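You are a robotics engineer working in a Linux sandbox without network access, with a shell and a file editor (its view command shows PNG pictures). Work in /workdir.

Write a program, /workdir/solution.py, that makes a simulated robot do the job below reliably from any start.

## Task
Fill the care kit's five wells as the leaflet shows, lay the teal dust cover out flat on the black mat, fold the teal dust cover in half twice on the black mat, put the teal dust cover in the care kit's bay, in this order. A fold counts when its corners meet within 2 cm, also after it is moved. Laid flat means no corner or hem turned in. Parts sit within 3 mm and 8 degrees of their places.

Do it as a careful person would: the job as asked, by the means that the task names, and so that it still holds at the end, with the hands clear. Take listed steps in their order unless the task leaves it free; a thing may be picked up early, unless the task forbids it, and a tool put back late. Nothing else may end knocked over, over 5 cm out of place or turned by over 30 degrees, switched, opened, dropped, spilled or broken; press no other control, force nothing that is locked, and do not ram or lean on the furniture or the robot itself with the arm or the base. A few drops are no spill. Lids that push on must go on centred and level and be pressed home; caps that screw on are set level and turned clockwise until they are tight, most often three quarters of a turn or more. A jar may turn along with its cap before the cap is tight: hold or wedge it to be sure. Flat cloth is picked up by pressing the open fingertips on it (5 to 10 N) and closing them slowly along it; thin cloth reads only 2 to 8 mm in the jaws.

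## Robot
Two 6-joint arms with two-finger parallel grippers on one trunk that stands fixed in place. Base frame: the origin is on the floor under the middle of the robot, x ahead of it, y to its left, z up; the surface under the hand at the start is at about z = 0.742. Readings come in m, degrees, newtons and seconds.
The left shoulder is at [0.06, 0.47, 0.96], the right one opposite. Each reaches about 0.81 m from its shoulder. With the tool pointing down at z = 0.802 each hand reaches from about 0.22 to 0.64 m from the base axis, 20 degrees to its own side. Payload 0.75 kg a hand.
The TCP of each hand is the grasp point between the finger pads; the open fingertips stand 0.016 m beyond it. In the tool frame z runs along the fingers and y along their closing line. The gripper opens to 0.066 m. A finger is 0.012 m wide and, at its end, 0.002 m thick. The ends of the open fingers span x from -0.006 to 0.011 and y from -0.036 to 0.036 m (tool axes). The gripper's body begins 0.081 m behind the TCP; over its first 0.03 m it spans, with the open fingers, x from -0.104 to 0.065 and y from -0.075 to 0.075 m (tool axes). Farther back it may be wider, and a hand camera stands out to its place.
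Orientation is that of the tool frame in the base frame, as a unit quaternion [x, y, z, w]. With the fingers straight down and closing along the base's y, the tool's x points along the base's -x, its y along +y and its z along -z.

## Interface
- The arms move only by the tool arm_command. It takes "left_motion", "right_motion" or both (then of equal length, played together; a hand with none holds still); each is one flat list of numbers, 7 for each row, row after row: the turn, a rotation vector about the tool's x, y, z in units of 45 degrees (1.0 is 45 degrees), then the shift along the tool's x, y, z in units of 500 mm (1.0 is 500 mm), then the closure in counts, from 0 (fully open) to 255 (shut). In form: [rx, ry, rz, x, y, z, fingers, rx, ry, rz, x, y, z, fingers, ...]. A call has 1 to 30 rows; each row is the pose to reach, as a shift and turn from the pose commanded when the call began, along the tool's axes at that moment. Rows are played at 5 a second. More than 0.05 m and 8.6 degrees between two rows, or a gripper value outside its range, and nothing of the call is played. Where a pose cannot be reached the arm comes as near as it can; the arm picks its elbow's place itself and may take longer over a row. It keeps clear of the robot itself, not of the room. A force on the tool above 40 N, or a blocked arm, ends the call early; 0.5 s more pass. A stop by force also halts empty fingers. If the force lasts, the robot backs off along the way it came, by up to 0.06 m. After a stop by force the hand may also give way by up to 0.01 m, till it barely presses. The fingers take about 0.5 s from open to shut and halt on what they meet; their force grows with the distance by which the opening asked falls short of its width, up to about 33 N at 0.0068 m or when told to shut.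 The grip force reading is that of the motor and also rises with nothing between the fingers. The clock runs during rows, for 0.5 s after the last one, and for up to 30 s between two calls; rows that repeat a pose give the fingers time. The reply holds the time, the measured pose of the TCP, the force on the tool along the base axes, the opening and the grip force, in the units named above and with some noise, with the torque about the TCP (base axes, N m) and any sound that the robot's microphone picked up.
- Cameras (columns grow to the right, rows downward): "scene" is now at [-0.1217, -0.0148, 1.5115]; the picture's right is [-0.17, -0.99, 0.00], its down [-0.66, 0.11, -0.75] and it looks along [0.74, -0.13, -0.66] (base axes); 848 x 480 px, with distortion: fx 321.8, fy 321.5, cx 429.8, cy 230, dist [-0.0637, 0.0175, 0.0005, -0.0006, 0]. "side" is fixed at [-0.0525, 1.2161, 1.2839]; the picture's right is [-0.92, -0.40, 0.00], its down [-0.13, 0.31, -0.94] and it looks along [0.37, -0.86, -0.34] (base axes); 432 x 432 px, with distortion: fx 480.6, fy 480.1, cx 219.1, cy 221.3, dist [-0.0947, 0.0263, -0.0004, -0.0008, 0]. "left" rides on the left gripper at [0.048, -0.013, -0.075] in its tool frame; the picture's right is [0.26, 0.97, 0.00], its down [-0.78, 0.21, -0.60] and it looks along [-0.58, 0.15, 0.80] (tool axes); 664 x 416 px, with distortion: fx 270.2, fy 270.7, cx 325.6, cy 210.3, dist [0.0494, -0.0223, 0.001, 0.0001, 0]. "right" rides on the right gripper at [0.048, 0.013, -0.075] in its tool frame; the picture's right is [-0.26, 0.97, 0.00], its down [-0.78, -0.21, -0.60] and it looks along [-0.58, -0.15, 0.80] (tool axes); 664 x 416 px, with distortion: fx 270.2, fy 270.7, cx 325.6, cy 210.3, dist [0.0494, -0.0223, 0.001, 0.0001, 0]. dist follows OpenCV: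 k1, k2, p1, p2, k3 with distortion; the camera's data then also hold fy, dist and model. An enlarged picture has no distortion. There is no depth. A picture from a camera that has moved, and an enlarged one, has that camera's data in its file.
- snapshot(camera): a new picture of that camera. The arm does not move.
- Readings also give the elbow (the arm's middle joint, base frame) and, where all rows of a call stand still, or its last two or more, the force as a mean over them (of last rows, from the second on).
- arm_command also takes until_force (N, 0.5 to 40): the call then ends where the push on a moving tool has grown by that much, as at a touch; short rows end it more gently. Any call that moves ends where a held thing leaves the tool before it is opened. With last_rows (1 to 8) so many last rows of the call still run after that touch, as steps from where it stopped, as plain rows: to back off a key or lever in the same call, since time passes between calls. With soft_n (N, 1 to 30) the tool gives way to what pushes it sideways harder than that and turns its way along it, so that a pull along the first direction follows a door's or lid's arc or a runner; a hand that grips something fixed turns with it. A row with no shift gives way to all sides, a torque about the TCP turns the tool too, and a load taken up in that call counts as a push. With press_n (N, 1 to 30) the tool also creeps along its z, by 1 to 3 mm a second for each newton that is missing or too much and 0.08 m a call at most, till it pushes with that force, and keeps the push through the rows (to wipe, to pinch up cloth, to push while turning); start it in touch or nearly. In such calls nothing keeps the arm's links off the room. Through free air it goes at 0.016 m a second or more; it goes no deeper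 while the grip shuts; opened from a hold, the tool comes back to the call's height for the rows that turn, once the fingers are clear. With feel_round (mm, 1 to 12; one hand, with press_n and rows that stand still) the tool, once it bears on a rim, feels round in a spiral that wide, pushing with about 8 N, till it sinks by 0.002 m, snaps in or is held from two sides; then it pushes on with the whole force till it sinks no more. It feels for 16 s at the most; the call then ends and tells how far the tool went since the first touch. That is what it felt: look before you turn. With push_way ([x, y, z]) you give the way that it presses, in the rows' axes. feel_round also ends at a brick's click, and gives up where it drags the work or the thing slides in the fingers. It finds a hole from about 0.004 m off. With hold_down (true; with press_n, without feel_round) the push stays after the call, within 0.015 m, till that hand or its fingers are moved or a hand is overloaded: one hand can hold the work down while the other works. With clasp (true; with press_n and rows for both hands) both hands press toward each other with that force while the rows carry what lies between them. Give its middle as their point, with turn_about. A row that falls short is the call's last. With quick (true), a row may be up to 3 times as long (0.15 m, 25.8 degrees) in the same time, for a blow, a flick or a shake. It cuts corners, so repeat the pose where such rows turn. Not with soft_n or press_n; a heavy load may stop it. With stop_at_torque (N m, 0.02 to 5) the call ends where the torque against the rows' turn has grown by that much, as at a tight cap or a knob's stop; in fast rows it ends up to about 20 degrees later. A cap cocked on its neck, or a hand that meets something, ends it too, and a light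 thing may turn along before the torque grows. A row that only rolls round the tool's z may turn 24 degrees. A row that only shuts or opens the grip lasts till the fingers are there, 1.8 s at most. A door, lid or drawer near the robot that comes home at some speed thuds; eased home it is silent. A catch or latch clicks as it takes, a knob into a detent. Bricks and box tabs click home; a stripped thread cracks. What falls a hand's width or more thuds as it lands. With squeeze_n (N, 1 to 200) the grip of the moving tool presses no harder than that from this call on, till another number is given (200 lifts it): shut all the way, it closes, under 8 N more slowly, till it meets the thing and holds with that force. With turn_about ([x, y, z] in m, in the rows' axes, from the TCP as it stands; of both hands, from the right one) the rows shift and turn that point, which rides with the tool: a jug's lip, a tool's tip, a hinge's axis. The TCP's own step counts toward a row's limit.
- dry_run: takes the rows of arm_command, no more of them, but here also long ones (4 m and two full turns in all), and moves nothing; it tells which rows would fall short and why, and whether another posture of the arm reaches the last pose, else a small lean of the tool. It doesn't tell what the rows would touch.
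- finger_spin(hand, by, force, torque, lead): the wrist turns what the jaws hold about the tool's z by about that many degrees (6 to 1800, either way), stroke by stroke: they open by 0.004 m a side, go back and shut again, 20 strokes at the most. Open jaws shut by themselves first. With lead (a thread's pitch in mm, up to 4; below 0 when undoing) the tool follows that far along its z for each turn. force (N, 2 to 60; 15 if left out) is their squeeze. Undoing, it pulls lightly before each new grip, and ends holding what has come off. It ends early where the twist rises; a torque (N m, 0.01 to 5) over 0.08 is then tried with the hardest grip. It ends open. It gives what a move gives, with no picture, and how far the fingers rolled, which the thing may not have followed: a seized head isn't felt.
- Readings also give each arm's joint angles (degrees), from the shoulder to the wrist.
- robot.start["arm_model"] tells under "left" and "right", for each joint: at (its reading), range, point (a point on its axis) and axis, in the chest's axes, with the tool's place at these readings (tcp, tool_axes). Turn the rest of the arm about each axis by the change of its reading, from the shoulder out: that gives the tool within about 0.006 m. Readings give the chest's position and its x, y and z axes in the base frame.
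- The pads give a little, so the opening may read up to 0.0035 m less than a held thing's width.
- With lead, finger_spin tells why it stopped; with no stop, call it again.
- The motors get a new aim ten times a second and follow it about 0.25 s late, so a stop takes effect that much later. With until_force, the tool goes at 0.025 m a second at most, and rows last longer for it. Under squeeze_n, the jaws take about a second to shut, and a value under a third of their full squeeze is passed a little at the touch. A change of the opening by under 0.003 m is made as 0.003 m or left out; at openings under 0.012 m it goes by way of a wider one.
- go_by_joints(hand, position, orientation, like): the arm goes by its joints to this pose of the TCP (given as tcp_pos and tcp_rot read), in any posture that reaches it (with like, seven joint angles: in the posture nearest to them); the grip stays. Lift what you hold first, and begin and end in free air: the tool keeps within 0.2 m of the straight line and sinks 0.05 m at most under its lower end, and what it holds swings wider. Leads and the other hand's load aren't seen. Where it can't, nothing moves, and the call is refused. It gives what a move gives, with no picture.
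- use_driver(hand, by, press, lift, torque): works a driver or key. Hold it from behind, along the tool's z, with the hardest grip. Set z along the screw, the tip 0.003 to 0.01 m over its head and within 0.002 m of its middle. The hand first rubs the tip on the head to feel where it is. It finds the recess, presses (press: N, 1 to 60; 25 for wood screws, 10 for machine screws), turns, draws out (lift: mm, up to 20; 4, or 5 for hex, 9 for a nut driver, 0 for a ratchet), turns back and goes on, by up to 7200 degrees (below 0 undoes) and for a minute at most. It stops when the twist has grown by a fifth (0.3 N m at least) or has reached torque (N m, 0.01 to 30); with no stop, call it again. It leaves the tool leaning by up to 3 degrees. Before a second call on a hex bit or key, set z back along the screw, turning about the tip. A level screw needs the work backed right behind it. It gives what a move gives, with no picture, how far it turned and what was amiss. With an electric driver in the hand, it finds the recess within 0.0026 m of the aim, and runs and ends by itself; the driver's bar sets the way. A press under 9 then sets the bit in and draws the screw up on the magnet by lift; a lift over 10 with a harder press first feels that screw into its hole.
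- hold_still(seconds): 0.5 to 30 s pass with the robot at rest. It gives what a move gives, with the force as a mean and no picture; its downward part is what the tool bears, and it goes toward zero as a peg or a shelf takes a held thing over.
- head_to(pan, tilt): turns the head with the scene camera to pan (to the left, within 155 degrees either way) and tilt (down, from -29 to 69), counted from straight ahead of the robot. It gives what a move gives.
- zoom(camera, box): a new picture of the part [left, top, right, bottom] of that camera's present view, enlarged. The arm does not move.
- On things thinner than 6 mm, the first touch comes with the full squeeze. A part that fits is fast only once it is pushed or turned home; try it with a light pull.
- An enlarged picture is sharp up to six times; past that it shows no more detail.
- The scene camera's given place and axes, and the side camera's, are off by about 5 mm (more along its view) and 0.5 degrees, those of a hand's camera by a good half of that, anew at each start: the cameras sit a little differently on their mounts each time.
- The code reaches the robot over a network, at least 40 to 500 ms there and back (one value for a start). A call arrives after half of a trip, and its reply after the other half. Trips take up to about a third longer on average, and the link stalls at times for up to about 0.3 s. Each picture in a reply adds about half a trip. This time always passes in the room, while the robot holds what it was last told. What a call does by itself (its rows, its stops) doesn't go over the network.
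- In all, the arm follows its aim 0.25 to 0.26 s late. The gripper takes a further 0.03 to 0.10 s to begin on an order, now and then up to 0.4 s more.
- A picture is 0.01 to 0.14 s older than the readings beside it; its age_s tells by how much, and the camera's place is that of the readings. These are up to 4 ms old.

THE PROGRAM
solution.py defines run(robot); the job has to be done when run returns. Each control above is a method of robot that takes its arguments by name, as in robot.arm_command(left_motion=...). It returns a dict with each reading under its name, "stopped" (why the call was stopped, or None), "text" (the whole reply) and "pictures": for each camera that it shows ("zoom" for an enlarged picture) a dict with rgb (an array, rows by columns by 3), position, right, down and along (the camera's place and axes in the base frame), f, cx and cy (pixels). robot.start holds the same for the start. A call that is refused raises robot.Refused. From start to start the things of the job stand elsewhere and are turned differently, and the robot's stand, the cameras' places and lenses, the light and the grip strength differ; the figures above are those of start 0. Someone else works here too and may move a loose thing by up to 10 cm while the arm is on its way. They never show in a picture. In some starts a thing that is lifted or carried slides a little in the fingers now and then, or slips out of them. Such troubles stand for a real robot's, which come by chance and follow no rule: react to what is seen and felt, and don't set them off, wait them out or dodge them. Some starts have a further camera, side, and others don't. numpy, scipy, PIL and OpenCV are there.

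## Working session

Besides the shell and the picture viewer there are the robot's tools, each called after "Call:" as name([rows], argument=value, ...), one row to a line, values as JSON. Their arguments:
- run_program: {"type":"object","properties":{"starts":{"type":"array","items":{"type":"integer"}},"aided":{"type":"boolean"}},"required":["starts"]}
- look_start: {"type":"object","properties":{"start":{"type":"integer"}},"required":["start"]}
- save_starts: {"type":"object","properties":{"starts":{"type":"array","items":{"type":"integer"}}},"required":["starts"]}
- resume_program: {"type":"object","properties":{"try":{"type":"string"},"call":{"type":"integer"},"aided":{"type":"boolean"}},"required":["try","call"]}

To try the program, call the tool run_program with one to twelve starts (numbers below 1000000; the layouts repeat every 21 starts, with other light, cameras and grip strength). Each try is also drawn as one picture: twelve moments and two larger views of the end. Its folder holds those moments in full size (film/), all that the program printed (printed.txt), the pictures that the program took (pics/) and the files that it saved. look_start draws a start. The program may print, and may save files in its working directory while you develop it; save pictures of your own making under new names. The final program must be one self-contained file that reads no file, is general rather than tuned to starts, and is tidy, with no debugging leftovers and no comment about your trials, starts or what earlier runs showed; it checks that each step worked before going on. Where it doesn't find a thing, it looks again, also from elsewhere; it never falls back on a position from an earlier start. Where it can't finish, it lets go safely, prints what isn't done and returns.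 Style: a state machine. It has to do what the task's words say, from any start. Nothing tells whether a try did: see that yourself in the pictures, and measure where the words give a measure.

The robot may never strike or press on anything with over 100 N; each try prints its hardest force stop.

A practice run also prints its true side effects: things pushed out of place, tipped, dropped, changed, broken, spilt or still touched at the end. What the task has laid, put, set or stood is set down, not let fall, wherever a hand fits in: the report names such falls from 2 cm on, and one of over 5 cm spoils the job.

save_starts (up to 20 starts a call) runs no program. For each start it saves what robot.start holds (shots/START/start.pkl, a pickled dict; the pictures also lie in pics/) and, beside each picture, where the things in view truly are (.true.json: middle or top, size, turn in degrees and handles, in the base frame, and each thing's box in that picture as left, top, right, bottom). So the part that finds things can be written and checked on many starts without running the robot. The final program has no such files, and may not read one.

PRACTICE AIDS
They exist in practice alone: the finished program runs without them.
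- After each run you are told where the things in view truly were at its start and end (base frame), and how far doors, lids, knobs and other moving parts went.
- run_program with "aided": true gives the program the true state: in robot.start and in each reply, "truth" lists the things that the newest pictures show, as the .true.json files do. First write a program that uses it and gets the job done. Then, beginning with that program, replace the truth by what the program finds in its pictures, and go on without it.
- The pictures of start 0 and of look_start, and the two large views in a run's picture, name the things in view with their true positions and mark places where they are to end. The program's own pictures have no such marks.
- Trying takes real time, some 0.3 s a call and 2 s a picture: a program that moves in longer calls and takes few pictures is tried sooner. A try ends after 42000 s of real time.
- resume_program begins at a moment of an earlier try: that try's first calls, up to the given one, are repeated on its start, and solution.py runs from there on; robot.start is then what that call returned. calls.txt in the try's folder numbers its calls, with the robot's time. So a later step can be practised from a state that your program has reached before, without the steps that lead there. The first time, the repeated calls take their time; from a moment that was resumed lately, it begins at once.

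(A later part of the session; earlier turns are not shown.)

```bash
cd /workdir/dev; cat devkit.py exp39.py mk.sh view.py
```

```text
# ================= DEV
import pickle, time, os, json, io, glob
np.set_printoptions(precision=4,suppress=True,linewidth=200)
class Spy:
    def __init__(s,robot): s._r=robot; s.start=robot.start; s.Refused=robot.Refused; s.n=0; s.truth=robot.start.get('truth'); s.t=robot.start.get('t',0); s.last=robot.start
    def __getattr__(s,k):
        f=getattr(s._r,k)
        def g(**kw):
            s.n+=1; r=f(**kw)
            if r.get('truth'): s.truth=r['truth']
            if 't' in r: s.t=r['t']; s.last=r
            if r.get('stopped'): print('   [stopped]',s.n,r['stopped'])
            for line in str(r.get('text','')).split('\n'):
                if 'out of reach' in line and k!='dry_run': print('   [reply]',s.n,line[:200])
            for key in r:
                if 'short' in key or 'sound' in key or 'hear' in key: print('   [reply]',s.n,key,r[key])
            return r
        return g
    def thing(s,n):
        for t in s.truth or []:
            if n in t['name']: return t
LOG=[]
def keep(job,cam,tag,**kw):
    d=dict(cam.__dict__); d.update(tag=tag,n=job.rig.robot.n,truth=job.rig.robot.truth,poses={h:(*job.rig[h].pose,job.rig[h].opening) for h in HANDS},**kw)
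    with open('log.pkl','ab') as f: pickle.dump(d,f)
    return cam
def start_key(robot):
    s=robot.start['pictures']['scene']; return '%.1f_%.1f_%.1f'%(s['f'],s['cx'],s['cy'])
def ckpt(job,**kw):
    rig=job.rig; spy=rig.robot; rig.robot=None; head=rig.head
    if head is not None: rig.head=copy.copy(head); rig.head.rgb=None
    with open('ckpt_%d.pkl'%spy.n,'wb') as f: pickle.dump(dict(key=np.r_[spy.t,spy.last['left_tcp_pos'],spy.last['right_tcp_pos']],n=spy.n,blob=dumps(job),kw=kw),f)
    rig.robot=spy; rig.head=head
class _P(pickle.Pickler):
    def persistent_id(s,o):
        if isinstance(o,type) and globals().get(o.__name__) is o and o.__module__==Job.__module__: return o.__name__
class _U(pickle.Unpickler):
    def persistent_load(s,n): return globals()[n]
def dumps(o):
    b=io.BytesIO(); _P(b,protocol=2).dump(o); return b.getvalue()
def loads(b): return _U(io.BytesIO(b)).load()
def resumed(robot):
    st=robot.start; key=np.r_[st['t'],st['left_tcp_pos'],st['right_tcp_pos']]; best=None
    for fn in glob.glob('/workdir/runs/*/ckpt_*.pkl'):
        d=pickle.load(open(fn,'rb')); e=abs(d['key']-key)@np.r_[.01,np.ones(6)]
        if best is None or e<best[0]: best=e,fn,d
    print('resumed from',best[:2]); job=loads(best[2]['blob']); spy=Spy(robot); spy.n=best[2]['n']; job.rig.robot=spy; job.rig.note(dict(st,stopped=None)); job.kw=best[2]['kw']
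    return spy,job,job.rig
def use_cal(job,fn):
    d=pickle.load(open(fn,'rb')); rig=job.rig
    for h in HANDS: rig[h].fit=d[h]
    job.mat=Mat(*d['mat']); rig.head_turn,rig.head_shift=d['head']; rig.look('scene')
def quick_setup(robot):
    if robot.start['t']>0: return resumed(robot)
    spy=Spy(robot); job=Job(spy); rig=job.rig; fn='/workdir/dev/cache/cal_%s.pkl'%start_key(robot)
    job.survey()
    if os.path.exists(fn): use_cal(job,fn)
    else:
        job.calibrate(); d={h:rig[h].fit for h in HANDS}; d['mat']=(job.mat.centre,job.mat.turn); d['head']=(rig.head_turn,rig.head_shift)
        pickle.dump(d,open('cal_%s.pkl'%start_key(robot),'wb'))
    return spy,job,rig
def dev_blocks(job):
    c=job.mat.centre; job.kit=Kit([.3285,c[1]-.395],0)
    return [job.kit.block]+[block_of(ITEMS[k],job.kit.seat(k)) for k in range(5)]+(find_leaflet(job.rig.head,job.mat) or [Block(c+[.33,0.03],.85,half=(.1,.25)),Block(c+[.37,0.03],1.01,half=(.08,.25))])
def gaps(job,tag):
    t=job.rig.robot.thing('cover')
    if t is None: return print(tag,'no truth')
    C=np.array(t['own_corners']); D=length(C[:,None]-C[None]); P=length(C[:,None,:2]-C[None,:,:2])
    print('G %-9s n%d t%.0f top %.3f rel %s max %.0f plan %.0f sides %s w %s'%(tag,job.rig.robot.n,job.rig.robot.t,t['top_z'],np.round((C-np.r_[C[:,:2].mean(0),MAT_Z])*1e3).astype(int).tolist(),D.max()*1e3,P.max()*1e3,np.round(length(C-np.roll(C,-1,0))*1e3).astype(int),[round(job.rig[h].opening*1e3,1) for h in HANDS]))
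def mine(job):
    """true corners in the program's frame"""
    C=own(job.rig.robot); c=job.mat.centre[1]; c=min((.12,.07,-.08,-.18),key=lambda v:abs(v-c)); return np.c_[job.mat.place(C[:,:2]-[.48,c]),C[:,2]]
def frame(job,tag,origin=None,bay=False):
    if job.rig.robot.thing('cover') is None or job.along is None or tag in('ridge','hanging'): return
    C=mine(job); F=np.array([job.along,job.out]) if not(bay or tag=='laid') else np.array([[0,1],[-SIDE[job.turner],0]])
    o=C[:,:2].mean(0) if origin is None else origin[:2]; R=np.c_[(C[:,:2]-o)@F.T,C[:,2]-MAT_Z]*1e3
    if tag=='strip':
        i=int(np.argmin(C[:,0])); job.order=[i,i^1,3-(i^1),3-i]
    R=R[getattr(job,'order',[0,1,2,3])]; print('F %-8s'%tag,R.round().astype(int).tolist(),'w',[round(job.rig[h].opening*1e3,1) for h in HANDS])
def own(spy): return np.array(spy.thing('cover')['own_corners'])
def status(rig,h,goal=None,tag=''):
    a=rig[h]; p,R=a.pose
    print('%s n%d t%.1f %s tip'%(tag,rig.robot.n,rig.robot.t,h[0]),a.tip,'' if goal is None else 'err %s %s dq %s'%(((p-goal[0])*1e3).round(1),np.degrees(rotvec(R@goal[1].T)).round(1),np.degrees(a.q-a.solve(*goal,a.q)).round(2)),'F',a.force,'w',a.opening,lean(rig,h))

import builtins
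def print(*a,**k):
    with open('out.txt','a') as f: builtins.print(*a,**k,file=f)
def cover(spy):
    t=spy.thing('cover')
    return None if t is None else 'open %.2f top %.3f corners %s'%(t['lies_open'],t['top_z'],t['own_corners'])
_send=Rig.send
def _logged_send(self,tracks,**o):
    ok=_send(self,tracks,**o)
    with open('joints.pkl','ab') as f:
        pickle.dump(dict(n=self.robot.n,ok=ok,moved=list(tracks),**{h:(self[h].aim.copy(),self[h].q.copy(),self[h].force,np.array(self.robot.last[h+'_torque']),self[h].adrift,self[h].jacobian(*[self[h].chain(self[h].q)[i] for i in (0,2,3)]),self[h].load(*[self[h].chain(self[h].q)[i] for i in (0,2,3)])) for h in HANDS}),f)
    return ok
Rig.send=_logged_send
def variant(tag):
    for k in range(100):
        try: os.mkdir('/workdir/dev/cache/var_%s_%d'%(tag,k)); return k
        except FileExistsError: pass
def lean(rig,h): R=rig[h].pose[1]; return 'bank %.2f tilt %.2f'%(np.degrees(np.arcsin(R[2,1])),np.degrees(np.arcsin(R[2,0])))
def corners_txt(spy):
    t=spy.thing('cover')
    if t is None: return None
    C=np.array(t['own_corners']); return 'open %.2f top %.3f %s sides %s diag %s'%(t['lies_open'],t['top_z'],C.tolist(),length(C-np.roll(C,-1,0)).round(3),length(C[:2]-C[2:]).round(3))
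PICS={'hover':False,'down':False,'lift':True}
def item_truth(spy,k):
    t=spy.thing(('tub','bottle','tap tube','gun','vial')[k] if k else 'grease tub'); return t and (t['centre'],t['tilt'])
def in_hand(job):
    t=item_truth(job.rig.robot,job.number); l=job.load
    return t and 'true-believed %s tilt %s believed %.1f'%(((np.array(t[0])-middle_of(l.item,l.place))*1e3).round(0),t[1],np.degrees(np.arccos(min(1,l.place.axis[2]))))
def hook(kind,*a):
    if kind=='kit': job,cam,sh=a; keep(job,cam,'kit'); print('  kit',job.kit.centre,round(job.kit.turn,2),sh.round(2),'true bay',(job.rig.robot.thing('bay') or {}).get('top'))
    elif kind=='left': keep(a[0],a[1],'left')
    elif kind=='seated' and (length(a[2])>.004 or a[3]<.38): job,k,d,sh=a; print('  seated?',k,(d*1e3).round(1),round(sh,2),item_truth(job.rig.robot,k))
    elif kind=='found':
        job,k,f=a
        if job.places[k].axis[2]<.99 or max(x[0] for x in f)<1.5: print('  found',k,[round(x[0],2) for x in f],job.places[k],item_truth(job.rig.robot,k))
    elif kind=='plan': v=a[0].move; print('  PLAN',a[0].number,v.name,'packs' if v.packs else v.goal,'lean %.0f az %.0f > %.0f'%(np.degrees(np.arccos(min(1,-v.take[2,2]))),azimuth_of(v.take),azimuth_of(v.put)))
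    elif kind=='grasp': job,cam,p,q,sh=a; keep(job,cam,'grasp%d%s'%(job.number,job.move.name[0])); print('  hover shift',((q.foot-p.foot)*1e3).round(1),'share %.2f'%sh,q.axis,item_truth(job.rig.robot,job.number))
    elif kind=='at': job,pose=a; print('  at err',((job.load.arm.pose[0]-pose[0])*1e3).round(1),'hold',job.load.foot,job.load.axis)
    elif kind=='over': job,cam=a; keep(job,cam,'over%d%s'%(job.number,job.move.name[0]),load=tuple(job.load.place)); print('  over w %.4f'%job.load.arm.opening,in_hand(job))
    elif kind=='review': l,m,f,sw=a; print('  review match %.2f slide %.1f swing %d'%(m,(f-l.foot)@l.axis*1e3,sw))
    elif kind in('held','home'):
        job=a[0]; cam=a[1]; keep(job,cam,'%s%d%s'%(kind,job.number,job.move.name[0]),load=tuple(job.load.place)); print('  ',kind,in_hand(job))
    elif kind=='astray': rig,h,q=a; print('  ASTRAY',h,np.degrees(rig[h].q-q).round(1))
    elif kind=='wells': job,k,sh=a; print('  wells',((k.seat(job.number).foot-job.kit.seat(job.number).foot)*1e3).round(1),round(k.turn-job.kit.turn,2),sh.round(2))
    elif kind=='lowered': job,p=a; l=job.load; print('  lowered %.3f err'%p.foot[2],((l.place.foot-p.foot)*1e3).round(1),'tilt',np.degrees(l.place.axis[:2]).round(1),'F',l.arm.force,'w',l.arm.opening)
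    elif kind=='felt': print('  FELT',in_hand(a[0]))
    elif kind in('hover','down','shut','lift'):
        rig,P=a
        for h,p in P.items():
            if kind=='hover': print('  PINCH',h,'cost %.2f'%p.cost,p.point,'w %.3f az %.0f tilt %.0f'%(p.opening,p.azimuth,p.tilt),p.layers,p.still)
            else: status(rig,h,None,'  '+kind+' off %s'%((rig[h].pose[0]-p.pose(.035*(kind=='lift'),None if kind=='down' else 0)[0])*1e3).round(1))
            if PICS.get(kind): keep(JOB,rig.look(h),kind+h[0])
    elif kind=='open':
        rig,P=a; print('  opened',corners_txt(rig.robot))
        for h in P: keep(JOB,rig.look(h),kind+h[0])
    elif kind=='see':
        job,cam,tag=a; keep(job,cam,tag); print('SEE',tag,job.rig.robot.n,corners_txt(job.rig.robot),'area',job.cloth and round(job.cloth.area,4))
        if tag in('strip','rough','packet'): gaps(job,tag); print('   rect',job.cloth.rectangle())
    elif kind=='stage': gaps(a[0],a[1]); frame(a[0],a[1])
    elif kind=='note': print('  ',*a)
    elif kind=='eye':
        job,h,tag=a; keep(job,job.rig.look(h),tag); frame(job,tag,job.rig[h].tip)
    elif kind=='corner':
        job,cam,tag,near,c=a; keep(job,cam,tag); F=np.array([job.along,job.out]); print('  corner',tag,'-guess',((c-near)@F.T*1e3).round()); frame(job,tag,c)
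    elif kind=='stack':
        job,tag=a; C=mine(job); c=C.mean(0); frame(job,tag,None,tag=='bay')
        if length(C-c).max()<.06:
            keep(job,job.rig.enlarge(at(c[:2]+[[-.08,-.1],[.06,.1],[-.08,.1],[.06,-.1]],MAT_Z)),'stack'+tag)
            if tag=='bay':
                travel(job.rig,{'right':leaned(job.rig['right'],at(c[:2]+[.035,-.03],MAT_Z+.075),attitude(-45))},job.blocks,FULL_OPENING); keep(job,job.rig.look('right'),'close'); job.park()
    elif kind=='jib':
        job,O,ex,ey=a; F=np.array([at(ex,0),at(unit(ey),0),UP]); O=at(O,MAT_Z)
        print('  JIB tip',(F@(job.rig['right'].tip-O)*1e3).round().astype(int),'corners',((own(job.rig.robot)-O)@F.T*1e3).round().astype(int).tolist())
    elif kind=='half':
        job=a[0]; m=(job.rig['left'].tip+job.rig['right'].tip)/2; keep(job,job.rig.enlarge(np.array([m+[dx,dy,dz] for dx in(-.17,.15) for dy in(-.27,.27) for dz in(0,-.1)])),'half'); gaps(job,'half')
    elif kind=='ridge':
        gaps(a[0],'ridge')
    elif kind=='hanging' and not PICS.get('hanging'): gaps(a[0],'hanging')
    elif kind=='hanging':
        job=a[0]; m=(job.rig['left'].tip+job.rig['right'].tip)/2; d=job.rig['left'].tip-m; d=d+unit(d)*.04; keep(job,job.rig.enlarge(np.array([m+d+[0,0,.02],m-d+[0,0,.02],m+d+[-.02,0,-.19],m-d+[-.02,0,-.19]])),'hanging'); gaps(job,'hanging')
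    elif kind=='hung':
        job=a[0]; y=job.mat.centre[1]; keep(job,job.rig.enlarge(np.array([[.205,y-.28,1.02],[.205,y+.28,1.02],[.205,y,.72]])),'hung'); print('HUNG',corners_txt(job.rig.robot),[job.rig[h].opening for h in HANDS])
    elif kind=='folded':
        job,goals=a
        for h in goals: status(job.rig,h,None,'  folded goal %s'%goals[h]); keep(job,job.rig.look(h),'folded'+h[0])
        print('  ',corners_txt(job.rig.robot))
    elif kind=='bay':
        job=a[0]; x,y=job.kit.bay; keep(job,job.rig.enlarge(at([[x-.25,y-.16],[x-.25,y+.16],[x+.2,y-.16],[x+.2,y+.16]],MAT_Z)),'bay'); print('BAY',corners_txt(job.rig.robot)); gaps(job,'bay')
ITEM_STATES=('next_item','search','plan_item','grasp','deliver','set_down','insert','recover_item')
def drive(job,state,limit,until=()):
    global JOB; JOB=job; spy=job.rig.robot; import traceback; fails=0
    while state and spy.t<limit and state not in until:
        print('== STATE',state,spy.n,'t %.0f'%spy.t); ckpt(job,state=state)
        try: state=getattr(job,state)()
        except Trouble as e:
            print('SLIP' if isinstance(e,Slip) else 'TROUBLE',e); fails+=1
            state=None if state.startswith('recover') or fails>9 else 'recover_item' if state in ITEM_STATES else 'recover'
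        except Exception: print(traceback.format_exc()); break
    print('== END',state,spy.n,spy.t); ckpt(job,state=state)
def run(robot):
    global JOB
    spy,job,rig=quick_setup(robot); JOB=job; PICS.clear()
    if robot.start['t']==0:
        job.blocks=dev_blocks(job); drive(job,'inspect',spy.t+330,('smooth',))
        if not job.lies_flat(job.cloth): return
        state='smooth'
    else: rig.look('scene'); state=job.kw['state']
    drive(job,state,spy.t+220,('recover','inspect'))
#!/bin/sh
cd /workdir/dev; cat p[0-8]*.py devkit.py "$@" > ../solution.py; python3 -m py_compile ../solution.py && echo built
import sys,pickle,glob,re,numpy as np,cv2
def load(run):
    L=[]
    with open(f'/workdir/runs/{run}/log.pkl','rb') as f:
        while True:
            try: L.append(pickle.load(f))
            except EOFError: return L
def sheet(ims,n,w,out='a.png'):
    T=[]
    for tag,im in ims:
        h=int(w*482/848); s=min(w/im.shape[1],h/im.shape[0]); r=cv2.resize(im,None,fx=s,fy=s,interpolation=cv2.INTER_AREA); c=np.zeros((h,w,3),np.uint8); c[:r.shape[0],:r.shape[1]]=r[:h,:w]
        cv2.putText(c,tag,(3,13),0,.45,(255,0,0),1); T.append(c)
    while len(T)%n: T.append(T[0]*0)
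    cv2.imwrite('/workdir/pics/'+out,np.vstack([np.hstack(T[i:i+n]) for i in range(0,len(T),n)])[...,::-1])
if __name__=='__main__':
    pat,n,w=sys.argv[1],int(sys.argv[2]),int(sys.argv[3]); ims=[]
    for run in sys.argv[4:]:
        for e in load(run):
            if re.search(pat,e['tag']): ims.append((f"{run.split('start')[1]}:{e['n']} {e['tag']}",e.get('drawn',e['rgb'])))
    sheet(ims,n,w); print(len(ims))
```

```bash
cd /workdir/runs; ls -d 083_* 082_* | tr '\n' ' '; echo; for s in 0 8 15; do echo "=== $s"; grep -E "STATE|PINCH|lift off|HUNG|SEE insp|flat\?|hems|SLIP|TROUBLE|missed" 083_start$s/out.txt | sed -E 's/tip \[[^]]*\]//; s/F \[[^]]*\]//; s/bank.*//' | cut -c1-230 | head -60; done
```

```text
082_start1 082_start12 082_start13 082_start19 082_start2 082_start20 082_start3 082_start6 083_start0 083_start10 083_start14 083_start15 083_start16 083_start4 083_start5 083_start7 083_start8 083_start9 
=== 0
== STATE inspect 7 t 7
SEE inspect 8 open 0.18 top 0.813 [[0.529, 0.1, 0.743], [0.612, 0.043, 0.744], [0.464, 0.088, 0.779], [0.361, 0.024, 0.743]] sides [0.101 0.159 0.126 0.184] diag [0.075 0.252] area 0.0258
hems []
== STATE pick_up 8 t 7
  PINCH left cost 0.22 [0.3748 0.0183] w 0.056 az -17 tilt 0 [0 0] 0
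  lift off [ 0.3  0.2 -1.2] n13 t23.9 l    w 0.0021 
== STATE trail 13 t 24
== STATE take_tail 16 t 35
  PINCH right cost 0.25 [ 0.4368 -0.0663] w 0.063 az 87 tilt 0 [0 0] 0
  lift off [-0.4 -0.6 -0.5] n22 t50.5 r    w 0.0011 
== STATE lay_out 22 t 50
HUNG open 0.24 top 1.017 [[0.219, 0.016, 0.759], [0.204, -0.132, 1.001], [0.172, 0.201, 0.758], [0.196, 0.363, 1.01]] sides [0.284 0.413 0.301 0.429] diag [0.191 0.495] [0.0017, 0.0011]
== STATE inspect 29 t 66
SEE inspect 31 open 0.56 top 0.773 [[0.347, 0.01, 0.744], [0.6, -0.137, 0.758], [0.351, 0.203, 0.743], [0.593, 0.361, 0.759]] sides [0.293 0.422 0.289 0.429] diag [0.193 0.498] area 0.0819
hems [np.float64(0.22), np.float64(2.36)]
  PINCH left cost 0.70 [0.5961 0.3489] w 0.055 az 46 tilt 10 [0 0] 0
  PINCH right cost 0.46 [0.3639 0.019 ] w 0.064 az 14 tilt 10 [0 0] 0
  lift off [-0.1 -0.8 -1. ] n36 t90.8 l    w 0.0019 
  lift off [1.1 2.1 2.8] n36 t90.8 r    w 0.0025 
== STATE lay_out 36 t 91
HUNG open 0.13 top 1.028 [[0.203, -0.098, 1.015], [0.208, -0.086, 0.731], [0.171, 0.321, 0.75], [0.205, 0.317, 1.028]] sides [0.284 0.409 0.28  0.415] diag [0.497 0.501] [0.0019, 0.0023]
== STATE inspect 44 t 108
SEE inspect 46 open 0.87 top 0.773 [[0.583, -0.105, 0.762], [0.34, -0.1, 0.759], [0.335, 0.333, 0.745], [0.575, 0.289, 0.773]] sides [0.243 0.433 0.246 0.394] diag [0.504 0.455] area 0.12
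hems [np.float64(0.68), np.float64(1.78)]
  PINCH left cost 0.08 [0.3444 0.3241] w 0.064 az -50 tilt 0 [0 0] 0
  PINCH right cost 0.94 [ 0.3576 -0.0795] w 0.056 az -22 tilt 0 [0 1] 1
  lift off [ 0.4  0.8 -1.1] n51 t128.1 l    w 0.0017 
  lift off [ 0.8 -0.5 -0.5] n51 t128.1 r    w 0.0023 
== STATE lay_out 51 t 128
HUNG open 0.19 top 1.021 [[0.25, -0.144, 0.747], [0.196, -0.091, 1.021], [0.209, 0.31, 1.017], [0.234, 0.28, 0.719]] sides [0.284 0.401 0.301 0.425] diag [0.53 0.48] [0.0006, 0.0023]
== STATE inspect 59 t 145
SEE inspect 61 open 0.94 top 0.763 [[0.346, -0.152, 0.748], [0.56, -0.081, 0.755], [0.627, 0.302, 0.755], [0.328, 0.276, 0.763]] sides [0.226 0.389 0.3   0.429] diag [0.534 0.426] area 0.1304
flat? 0.988 [ 0.019 -0.011 -0.019 -0.008] [ 0.017 -0.005  0.014  0.002] [0.155 0.271]
hems [np.float64(0.53), np.float64(1.47)]
  PINCH left cost 0.58 [0.3481 0.2702] w 0.056 az 22 tilt 0 [1 0] -1
  PINCH right cost 2.66 [ 0.362  -0.1323] w 0.056 az 88 tilt -10 [1 0] -1
  lift off [-0.1 -0.1 -1.4] n66 t164.6 l    w 0.0021 
  lift off [0.2 0.1 0.5] n66 t164.6 r    w 0.0021 
== STATE lay_out 66 t 165
HUNG open 0.17 top 1.030 [[0.201, -0.094, 1.019], [0.217, -0.074, 0.737], [0.233, 0.347, 0.741], [0.207, 0.307, 1.03]] sides [0.283 0.421 0.293 0.401] diag [0.522 0.481] [0.0021, 0.0021]
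== STATE inspect 74 t 181
SEE inspect 76 open 0.83 top 0.769 [[0.588, -0.075, 0.769], [0.325, -0.064, 0.758], [0.347, 0.363, 0.745], [0.571, 0.329, 0.761]] sides [0.263 0.428 0.227 0.404] diag [0.501 0.464] area 0.1181
hems [np.float64(0.68), np.float64(2.07)]
  PINCH left cost 0.19 [0.3568 0.354 ] w 0.064 az -56 tilt 0 [0 0] 0
  PINCH right cost 0.61 [ 0.343  -0.0444] w 0.056 az 115 tilt 0 [1 0] -1
  lift off [ 0.8 -0.6 -0.6] n81 t202.4 l    w 0.0013 
  lift off [0.1 0.1 0.2] n81 t202.4 r    w 0.0021 
== STATE lay_out 81 t 202
HUNG open 0.14 top 1.021 [[0.221, -0.142, 0.746], [0.199, -0.085, 1.015], [0.201, 0.321, 1.003], [0.224, 0.285, 0.73]] sides [0.276 0.406 0.276 0.427] diag [0.53  0.468] [0.0013, 0.0021]
== STATE inspect 89 t 219
SEE inspect 92 open 0.98 top 0.764 [[0.334, -0.141, 0.749], [0.623, -0.09, 0.761], [0.624, 0.309, 0.755], [0.326, 0.283, 0.764]] sides [0.294 0.399 0.299 0.424] diag [0.535 0.477] area 0.1354
flat? 1.025 [ 0.019 -0.008  0.015 -0.005] [ 0.022 -0.004  0.027  0.003] [0.157 0.26 ]
hems [np.float64(1.47), np.float64(1.93)]
== STATE pick_up 92 t 227
  PINCH right cost 0.64 [ 0.3432 -0.1191] w 0.056 az 55 tilt -20 [0 0] 0
  lift off [0.8 0.4 0.6] n97 t241.6 r    w 0.0021 
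== STATE trail 97 t 242
== STATE take_tail 100 t 253
  PINCH left cost 0.83 [0.4277 0.0609] w 0.056 az 21 tilt 0 [1 0] -1
  lift off [-0.5 -0.1 -0.9] n106 t267.7 l    w 0.0025 
=== 8
== STATE inspect 7 t 7
SEE inspect 8 open 0.23 top 0.812 [[0.519, 0.183, 0.743], [0.6, 0.113, 0.743], [0.461, 0.187, 0.775], [0.324, 0.165, 0.743]] sides [0.107 0.161 0.142 0.196] diag [0.066 0.281] area 0.0334
hems []
== STATE pick_up 8 t 7
  PINCH left cost 0.01 [0.3445 0.1594] w 0.056 az -38 tilt 0 [1 0] -1
  lift off [ 0.4 -0.3  0.2] n13 t24.2 l    w 0.0025 
== STATE trail 13 t 24
== STATE take_tail 16 t 36
  PINCH right cost 2.94 [0.4837 0.0775] w 0.056 az 46 tilt 40 [0 0] 0
  lift off [ 0.2 -0.9 -0.6] n23 t56.5 r    w 0.0015 
== STATE lay_out 23 t 56
HUNG open 0.21 top 1.019 [[0.251, 0.044, 0.762], [0.229, -0.123, 0.994], [0.173, 0.165, 0.834], [0.194, 0.366, 1.008]] sides [0.287 0.334 0.267 0.409] diag [0.161 0.49 ] [0.0022, 0.0015]
== STATE inspect 37 t 82
SEE inspect 39 open 0.59 top 0.772 [[0.349, 0.046, 0.743], [0.603, -0.107, 0.743], [0.372, 0.171, 0.743], [0.615, 0.368, 0.753]] sides [0.297 0.361 0.313 0.418] diag [0.127 0.475] area 0.0858
hems [np.float64(1.12), np.float64(2.02), np.float64(2.11), np.float64(2.25)]
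  PINCH left cost 0.55 [0.6238 0.3544] w 0.054 az 38 tilt 10 [0 0] 0
  PINCH right cost 1.09 [0.3696 0.0471] w 0.064 az 6 tilt 20 [0 0] 0
  lift off [ 0.5 -0.4  0.7] n44 t108.4 l    w 0.0012 
  lift off [-0.7  0.5  0.3] n44 t108.4 r    w 0.0019 
== STATE lay_out 44 t 108
HUNG open 0.17 top 1.016 [[0.197, -0.108, 1.012], [0.21, -0.091, 0.706], [0.175, 0.02, 0.961], [0.206, 0.322, 1.007]] sides [0.307 0.28  0.307 0.43 ] diag [0.14  0.511] [0.0012, 0.0019]
== STATE inspect 52 t 127
SEE inspect 54 open 0.58 top 0.774 [[0.64, -0.106, 0.75], [0.332, -0.117, 0.758], [0.62, 0.018, 0.747], [0.595, 0.305, 0.771]] sides [0.308 0.318 0.289 0.414] diag [0.126 0.497] area 0.079
hems [np.float64(1.62), np.float64(1.63)]
== STATE pick_up 54 t 132
  PINCH right cost 0.01 [ 0.3579 -0.0031] w 0.056 az 50 tilt 0 [1 0] -1
  lift off [-0.6 -0.3 -1.5] n59 t148.1 r    w 0.0084 
== STATE trail 59 t 148
== STATE take_tail 62 t 159
  PINCH left cost 2.37 [0.4773 0.0162] w 0.056 az -5 tilt 20 [1 0] -1
  lift off [ 0.1 -0.9  1. ] n68 t175.7 l    w 0.0025 
== STATE lay_out 68 t 176
HUNG open 0.17 top 1.020 [[0.197, 0.017, 0.726], [0.154, -0.128, 0.932], [0.19, 0.167, 0.863], [0.24, 0.33, 0.992]] sides [0.256 0.305 0.214 0.413] diag [0.203 0.47 ] [0.0025, 0.0084]
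== STATE inspect 79 t 198
SEE inspect 81 open 0.59 top 0.775 [[0.316, 0.015, 0.747], [0.543, -0.149, 0.741], [0.433, 0.166, 0.743], [0.606, 0.294, 0.743]] sides [0.28  0.334 0.215 0.402] diag [0.191 0.447] area 0.0868
hems [np.float64(1.24), np.float64(2.84), np.float64(2.85)]
  PINCH left cost 0.30 [0.6183 0.2938] w 0.056 az 12 tilt 10 [0 0] 0
  PINCH right cost 0.45 [0.3374 0.0229] w 0.056 az 7 tilt 0 [1 0] -1
  lift off [ 0.2 -0.4 -0.2] n86 t220.0 l    w 0.0019 
  lift off [-0.2 -0.2 -1.1] n86 t220.0 r    w 0.0019 
== STATE lay_out 86 t 220
HUNG open 0.12 top 1.027 [[0.202, -0.1, 1.0], [0.192, -0.058, 0.727], [0.233, 0.241, 0.783], [0.189, 0.305, 0.994]] sides [0.276 0.307 0.225 0.405] diag [0.405 0.451] [0.0015, 0.0019]
== STATE inspect 93 t 237
SEE inspect 95 open 0.76 top 0.773 [[0.602, -0.102, 0.755], [0.337, -0.081, 0.756], [0.377, 0.312, 0.744], [0.559, 0.302, 0.747]] sides [0.266 0.395 0.182 0.406] diag [0.471 0.443] area 0.1072
hems [np.float64(0.91), np.float64(2.95), np.float64(4.59)]
  PINCH left cost 0.16 [0.3897 0.3126] w 0.064 az -57 tilt 0 [0 0] 0
  PINCH right cost 1.03 [ 0.3636 -0.0657] w 0.056 az 122 tilt 0 [1 0] -1
  lift off [ 1.3 -0.1 -0.4] n100 t257.9 l    w 0.0025 
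  lift off [-0.2  0.8  0.2] n100 t257.9 r    w 0.0019 
== STATE lay_out 100 t 258
HUNG open 0.17 top 1.023 [[0.267, -0.113, 0.752], [0.199, -0.07, 1.023], [0.195, 0.312, 1.002], [0.192, 0.292, 0.761]] sides [0.283 0.383 0.242 0.412] diag [0.498 0.447] [0.0025, 0.0019]
== STATE inspect 107 t 274
SEE inspect 110 open 0.75 top 0.769 [[0.348, -0.113, 0.743], [0.556, -0.071, 0.769], [0.594, 0.31, 0.747], [0.381, 0.304, 0.76]] sides [0.214 0.384 0.213 0.419] diag [0.489 0.414] area 0.1057
hems [np.float64(1.08), np.float64(1.68), np.float64(2.37)]
  PINCH left cost 0.55 [0.3909 0.2947] w 0.056 az -87 tilt 0 [0 0] 0
  PINCH right cost 0.00 [ 0.3625 -0.0997] w 0.064 az 47 tilt 0 [0 0] 0
  lift off [-0.  -1.4 -0. ] n115 t300.6 l    w 0.0019 
  lift off [-0.9 -1.  -1.1] n115 t300.6 r    w 0.0012 
== STATE lay_out 115 t 301
HUNG open 0.10 top 1.024 [[0.198, -0.101, 1.003], [0.211, -0.06, 0.728], [0.277, 0.293, 0.753], [0.205, 0.322, 1.017]] sides [0.278 0.36  0.275 0.423] diag [0.473 0.479] [0.0019, 0.0012]
=== 15
== STATE inspect 7 t 7
SEE inspect 8 open 0.20 top 0.819 [[0.495, 0.092, 0.743], [0.583, 0.058, 0.743], [0.425, 0.012, 0.779], [0.32, -0.015, 0.743]] sides [0.094 0.168 0.114 0.205] diag [0.112 0.273] area 0.0276
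hems []
== STATE pick_up 8 t 7
  PINCH right cost 0.40 [ 0.343  -0.0184] w 0.056 az 7 tilt 0 [0 0] 0
  lift off [1.  0.6 0.8] n13 t25.5 r    w 0.0021 
== STATE trail 13 t 26
== STATE take_tail 16 t 38
  PINCH left cost 0.21 [0.4445 0.0395] w 0.056 az -66 tilt 10 [0 1] 1
  lift off [ 0.9 -0.3 -1.3] n22 t52.7 l    w 0.001 
== STATE lay_out 22 t 53
SLIP the load slipped out of the fingers
== STATE recover 28 t 64
== STATE trail 31 t 71
== STATE take_tail 34 t 83
  PINCH left cost 0.10 [0.3908 0.1452] w 0.064 az -70 tilt 0 [0 0] 0
  lift off [-0.4 -0.1  0.2] n40 t103.9 l    w 0.0021 
== STATE lay_out 40 t 104
HUNG open 0.19 top 1.019 [[0.212, 0.211, 0.762], [0.198, 0.361, 1.0], [0.232, 0.02, 0.772], [0.202, -0.139, 0.981]] sides [0.282 0.412 0.264 0.413] diag [0.192 0.5  ] [0.0021, 0.0018]
== STATE inspect 48 t 122
SEE inspect 50 open 0.56 top 0.773 [[0.353, 0.2, 0.743], [0.607, 0.358, 0.75], [0.369, 0.009, 0.743], [0.585, -0.134, 0.755]] sides [0.299 0.422 0.259 0.407] diag [0.192 0.493] area 0.0816
hems [np.float64(0.84), np.float64(2.05)]
== STATE pick_up 50 t 128
  PINCH right cost 0.41 [0.391  0.0144] w 0.064 az 15 tilt 10 [0 0] 0
  lift off [0.8 0.8 0.1] n55 t148.6 r    w 0.0026 
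== STATE trail 55 t 149
SLIP the load slipped out of the fingers
== STATE recover 56 t 152
== STATE inspect 58 t 155
SEE inspect 62 open 0.27 top 0.825 [[0.341, 0.098, 0.747], [0.548, 0.264, 0.749], [0.352, -0.033, 0.745], [0.35, -0.044, 0.755]] sides [0.265 0.356 0.015 0.143] diag [0.131 0.366] area 0.0362
hems [np.float64(1.83)]
== STATE pick_up 62 t 163
  PINCH left cost 0.42 [0.5474 0.2487] w 0.051 az 27 tilt 0 [0 0] 0
  lift off [-1.  -0.9 -3.3] n67 t178.0 l    w 0.0016 
== STATE trail 67 t 178
== STATE take_tail 70 t 191
  PINCH right cost 0.23 [0.316  0.0335] w 0.064 az 101 tilt 0 [0 0] 0
  lift off [ 0.7 -0.1  0.5] n76 t211.8 r    w 0.0018 
== STATE lay_out 76 t 212
HUNG open 0.18 top 1.022 [[0.231, 0.219, 0.789], [0.213, 0.346, 1.006], [0.229, 0.045, 0.775], [0.203, -0.13, 1.014]] sides [0.252 0.38  0.297 0.416] diag [0.175 0.476] [0.0016, 0.0018]
== STATE inspect 85 t 232
SEE inspect 87 open 0.54 top 0.776 [[0.371, 0.204, 0.746], [0.573, 0.377, 0.747], [0.363, 0.021, 0.746], [0.626, -0.113, 0.759]] sides [0.266 0.413 0.295 0.407] diag [0.183 0.493] area 0.0779
hems [np.float64(1.4), np.float64(1.57)]
  PINCH left cost 0.14 [0.3937 0.1971] w 0.056 az -10 tilt 0 [0 0] 0
  PINCH right cost 1.96 [ 0.6095 -0.0891] w 0.056 az 30 tilt 28 [0 1] 1
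  lift off [-1.1 -0.9 -2.5] n92 t253.8 l    w 0.0026 
  lift off [-0.5  2.3  0.6] n92 t253.8 r    w 0.0044 
== STATE lay_out 92 t 254
HUNG open 0.15 top 1.019 [[0.195, 0.296, 1.01], [0.191, 0.277, 0.713], [0.204, -0.132, 0.798], [0.22, -0.067, 1.001]] sides [0.298 0.418 0.214 0.364] diag [0.478 0.45 ] [0.0026, 0.0044]
== STATE inspect 100 t 272
SEE inspect 102 open 0.76 top 0.781 [[0.596, 0.293, 0.756], [0.32, 0.275, 0.745], [0.353, -0.064, 0.743], [0.605, -0.079, 0.745]] sides [0.277 0.341 0.252 0.372] diag [0.432 0.454] area 0.1036
hems [np.float64(1.18), np.float64(2.69), np.float64(3.4), np.float64(3.73), np.float64(3.92)]
  PINCH left cost 0.00 [0.3407 0.2679] w 0.056 az -30 tilt 0 [0 0] 0
  PINCH right cost 0.01 [ 0.3803 -0.0965] w 0.056 az 58 tilt 0 [0 0] 0
  lift off [-0.3 -0.4 -2.7] n108 t296.9 l    w 0.0003 
  lift off [-0.1 -1.4 -2.7] n108 t296.9 r    w 0.0026 
a pinch missed the dust cover
== STATE inspect 111 t 301
SEE inspect 117 open 0.76 top 0.782 [[0.591, 0.294, 0.76], [0.312, 0.265, 0.749], [0.356, -0.096, 0.744], [0.602, -0.081, 0.746]] sides [0.281 0.364 0.246 0.375] diag [0.456 0.451] area 0.1033
hems [np.float64(1.36), np.float64(3.3)]
```

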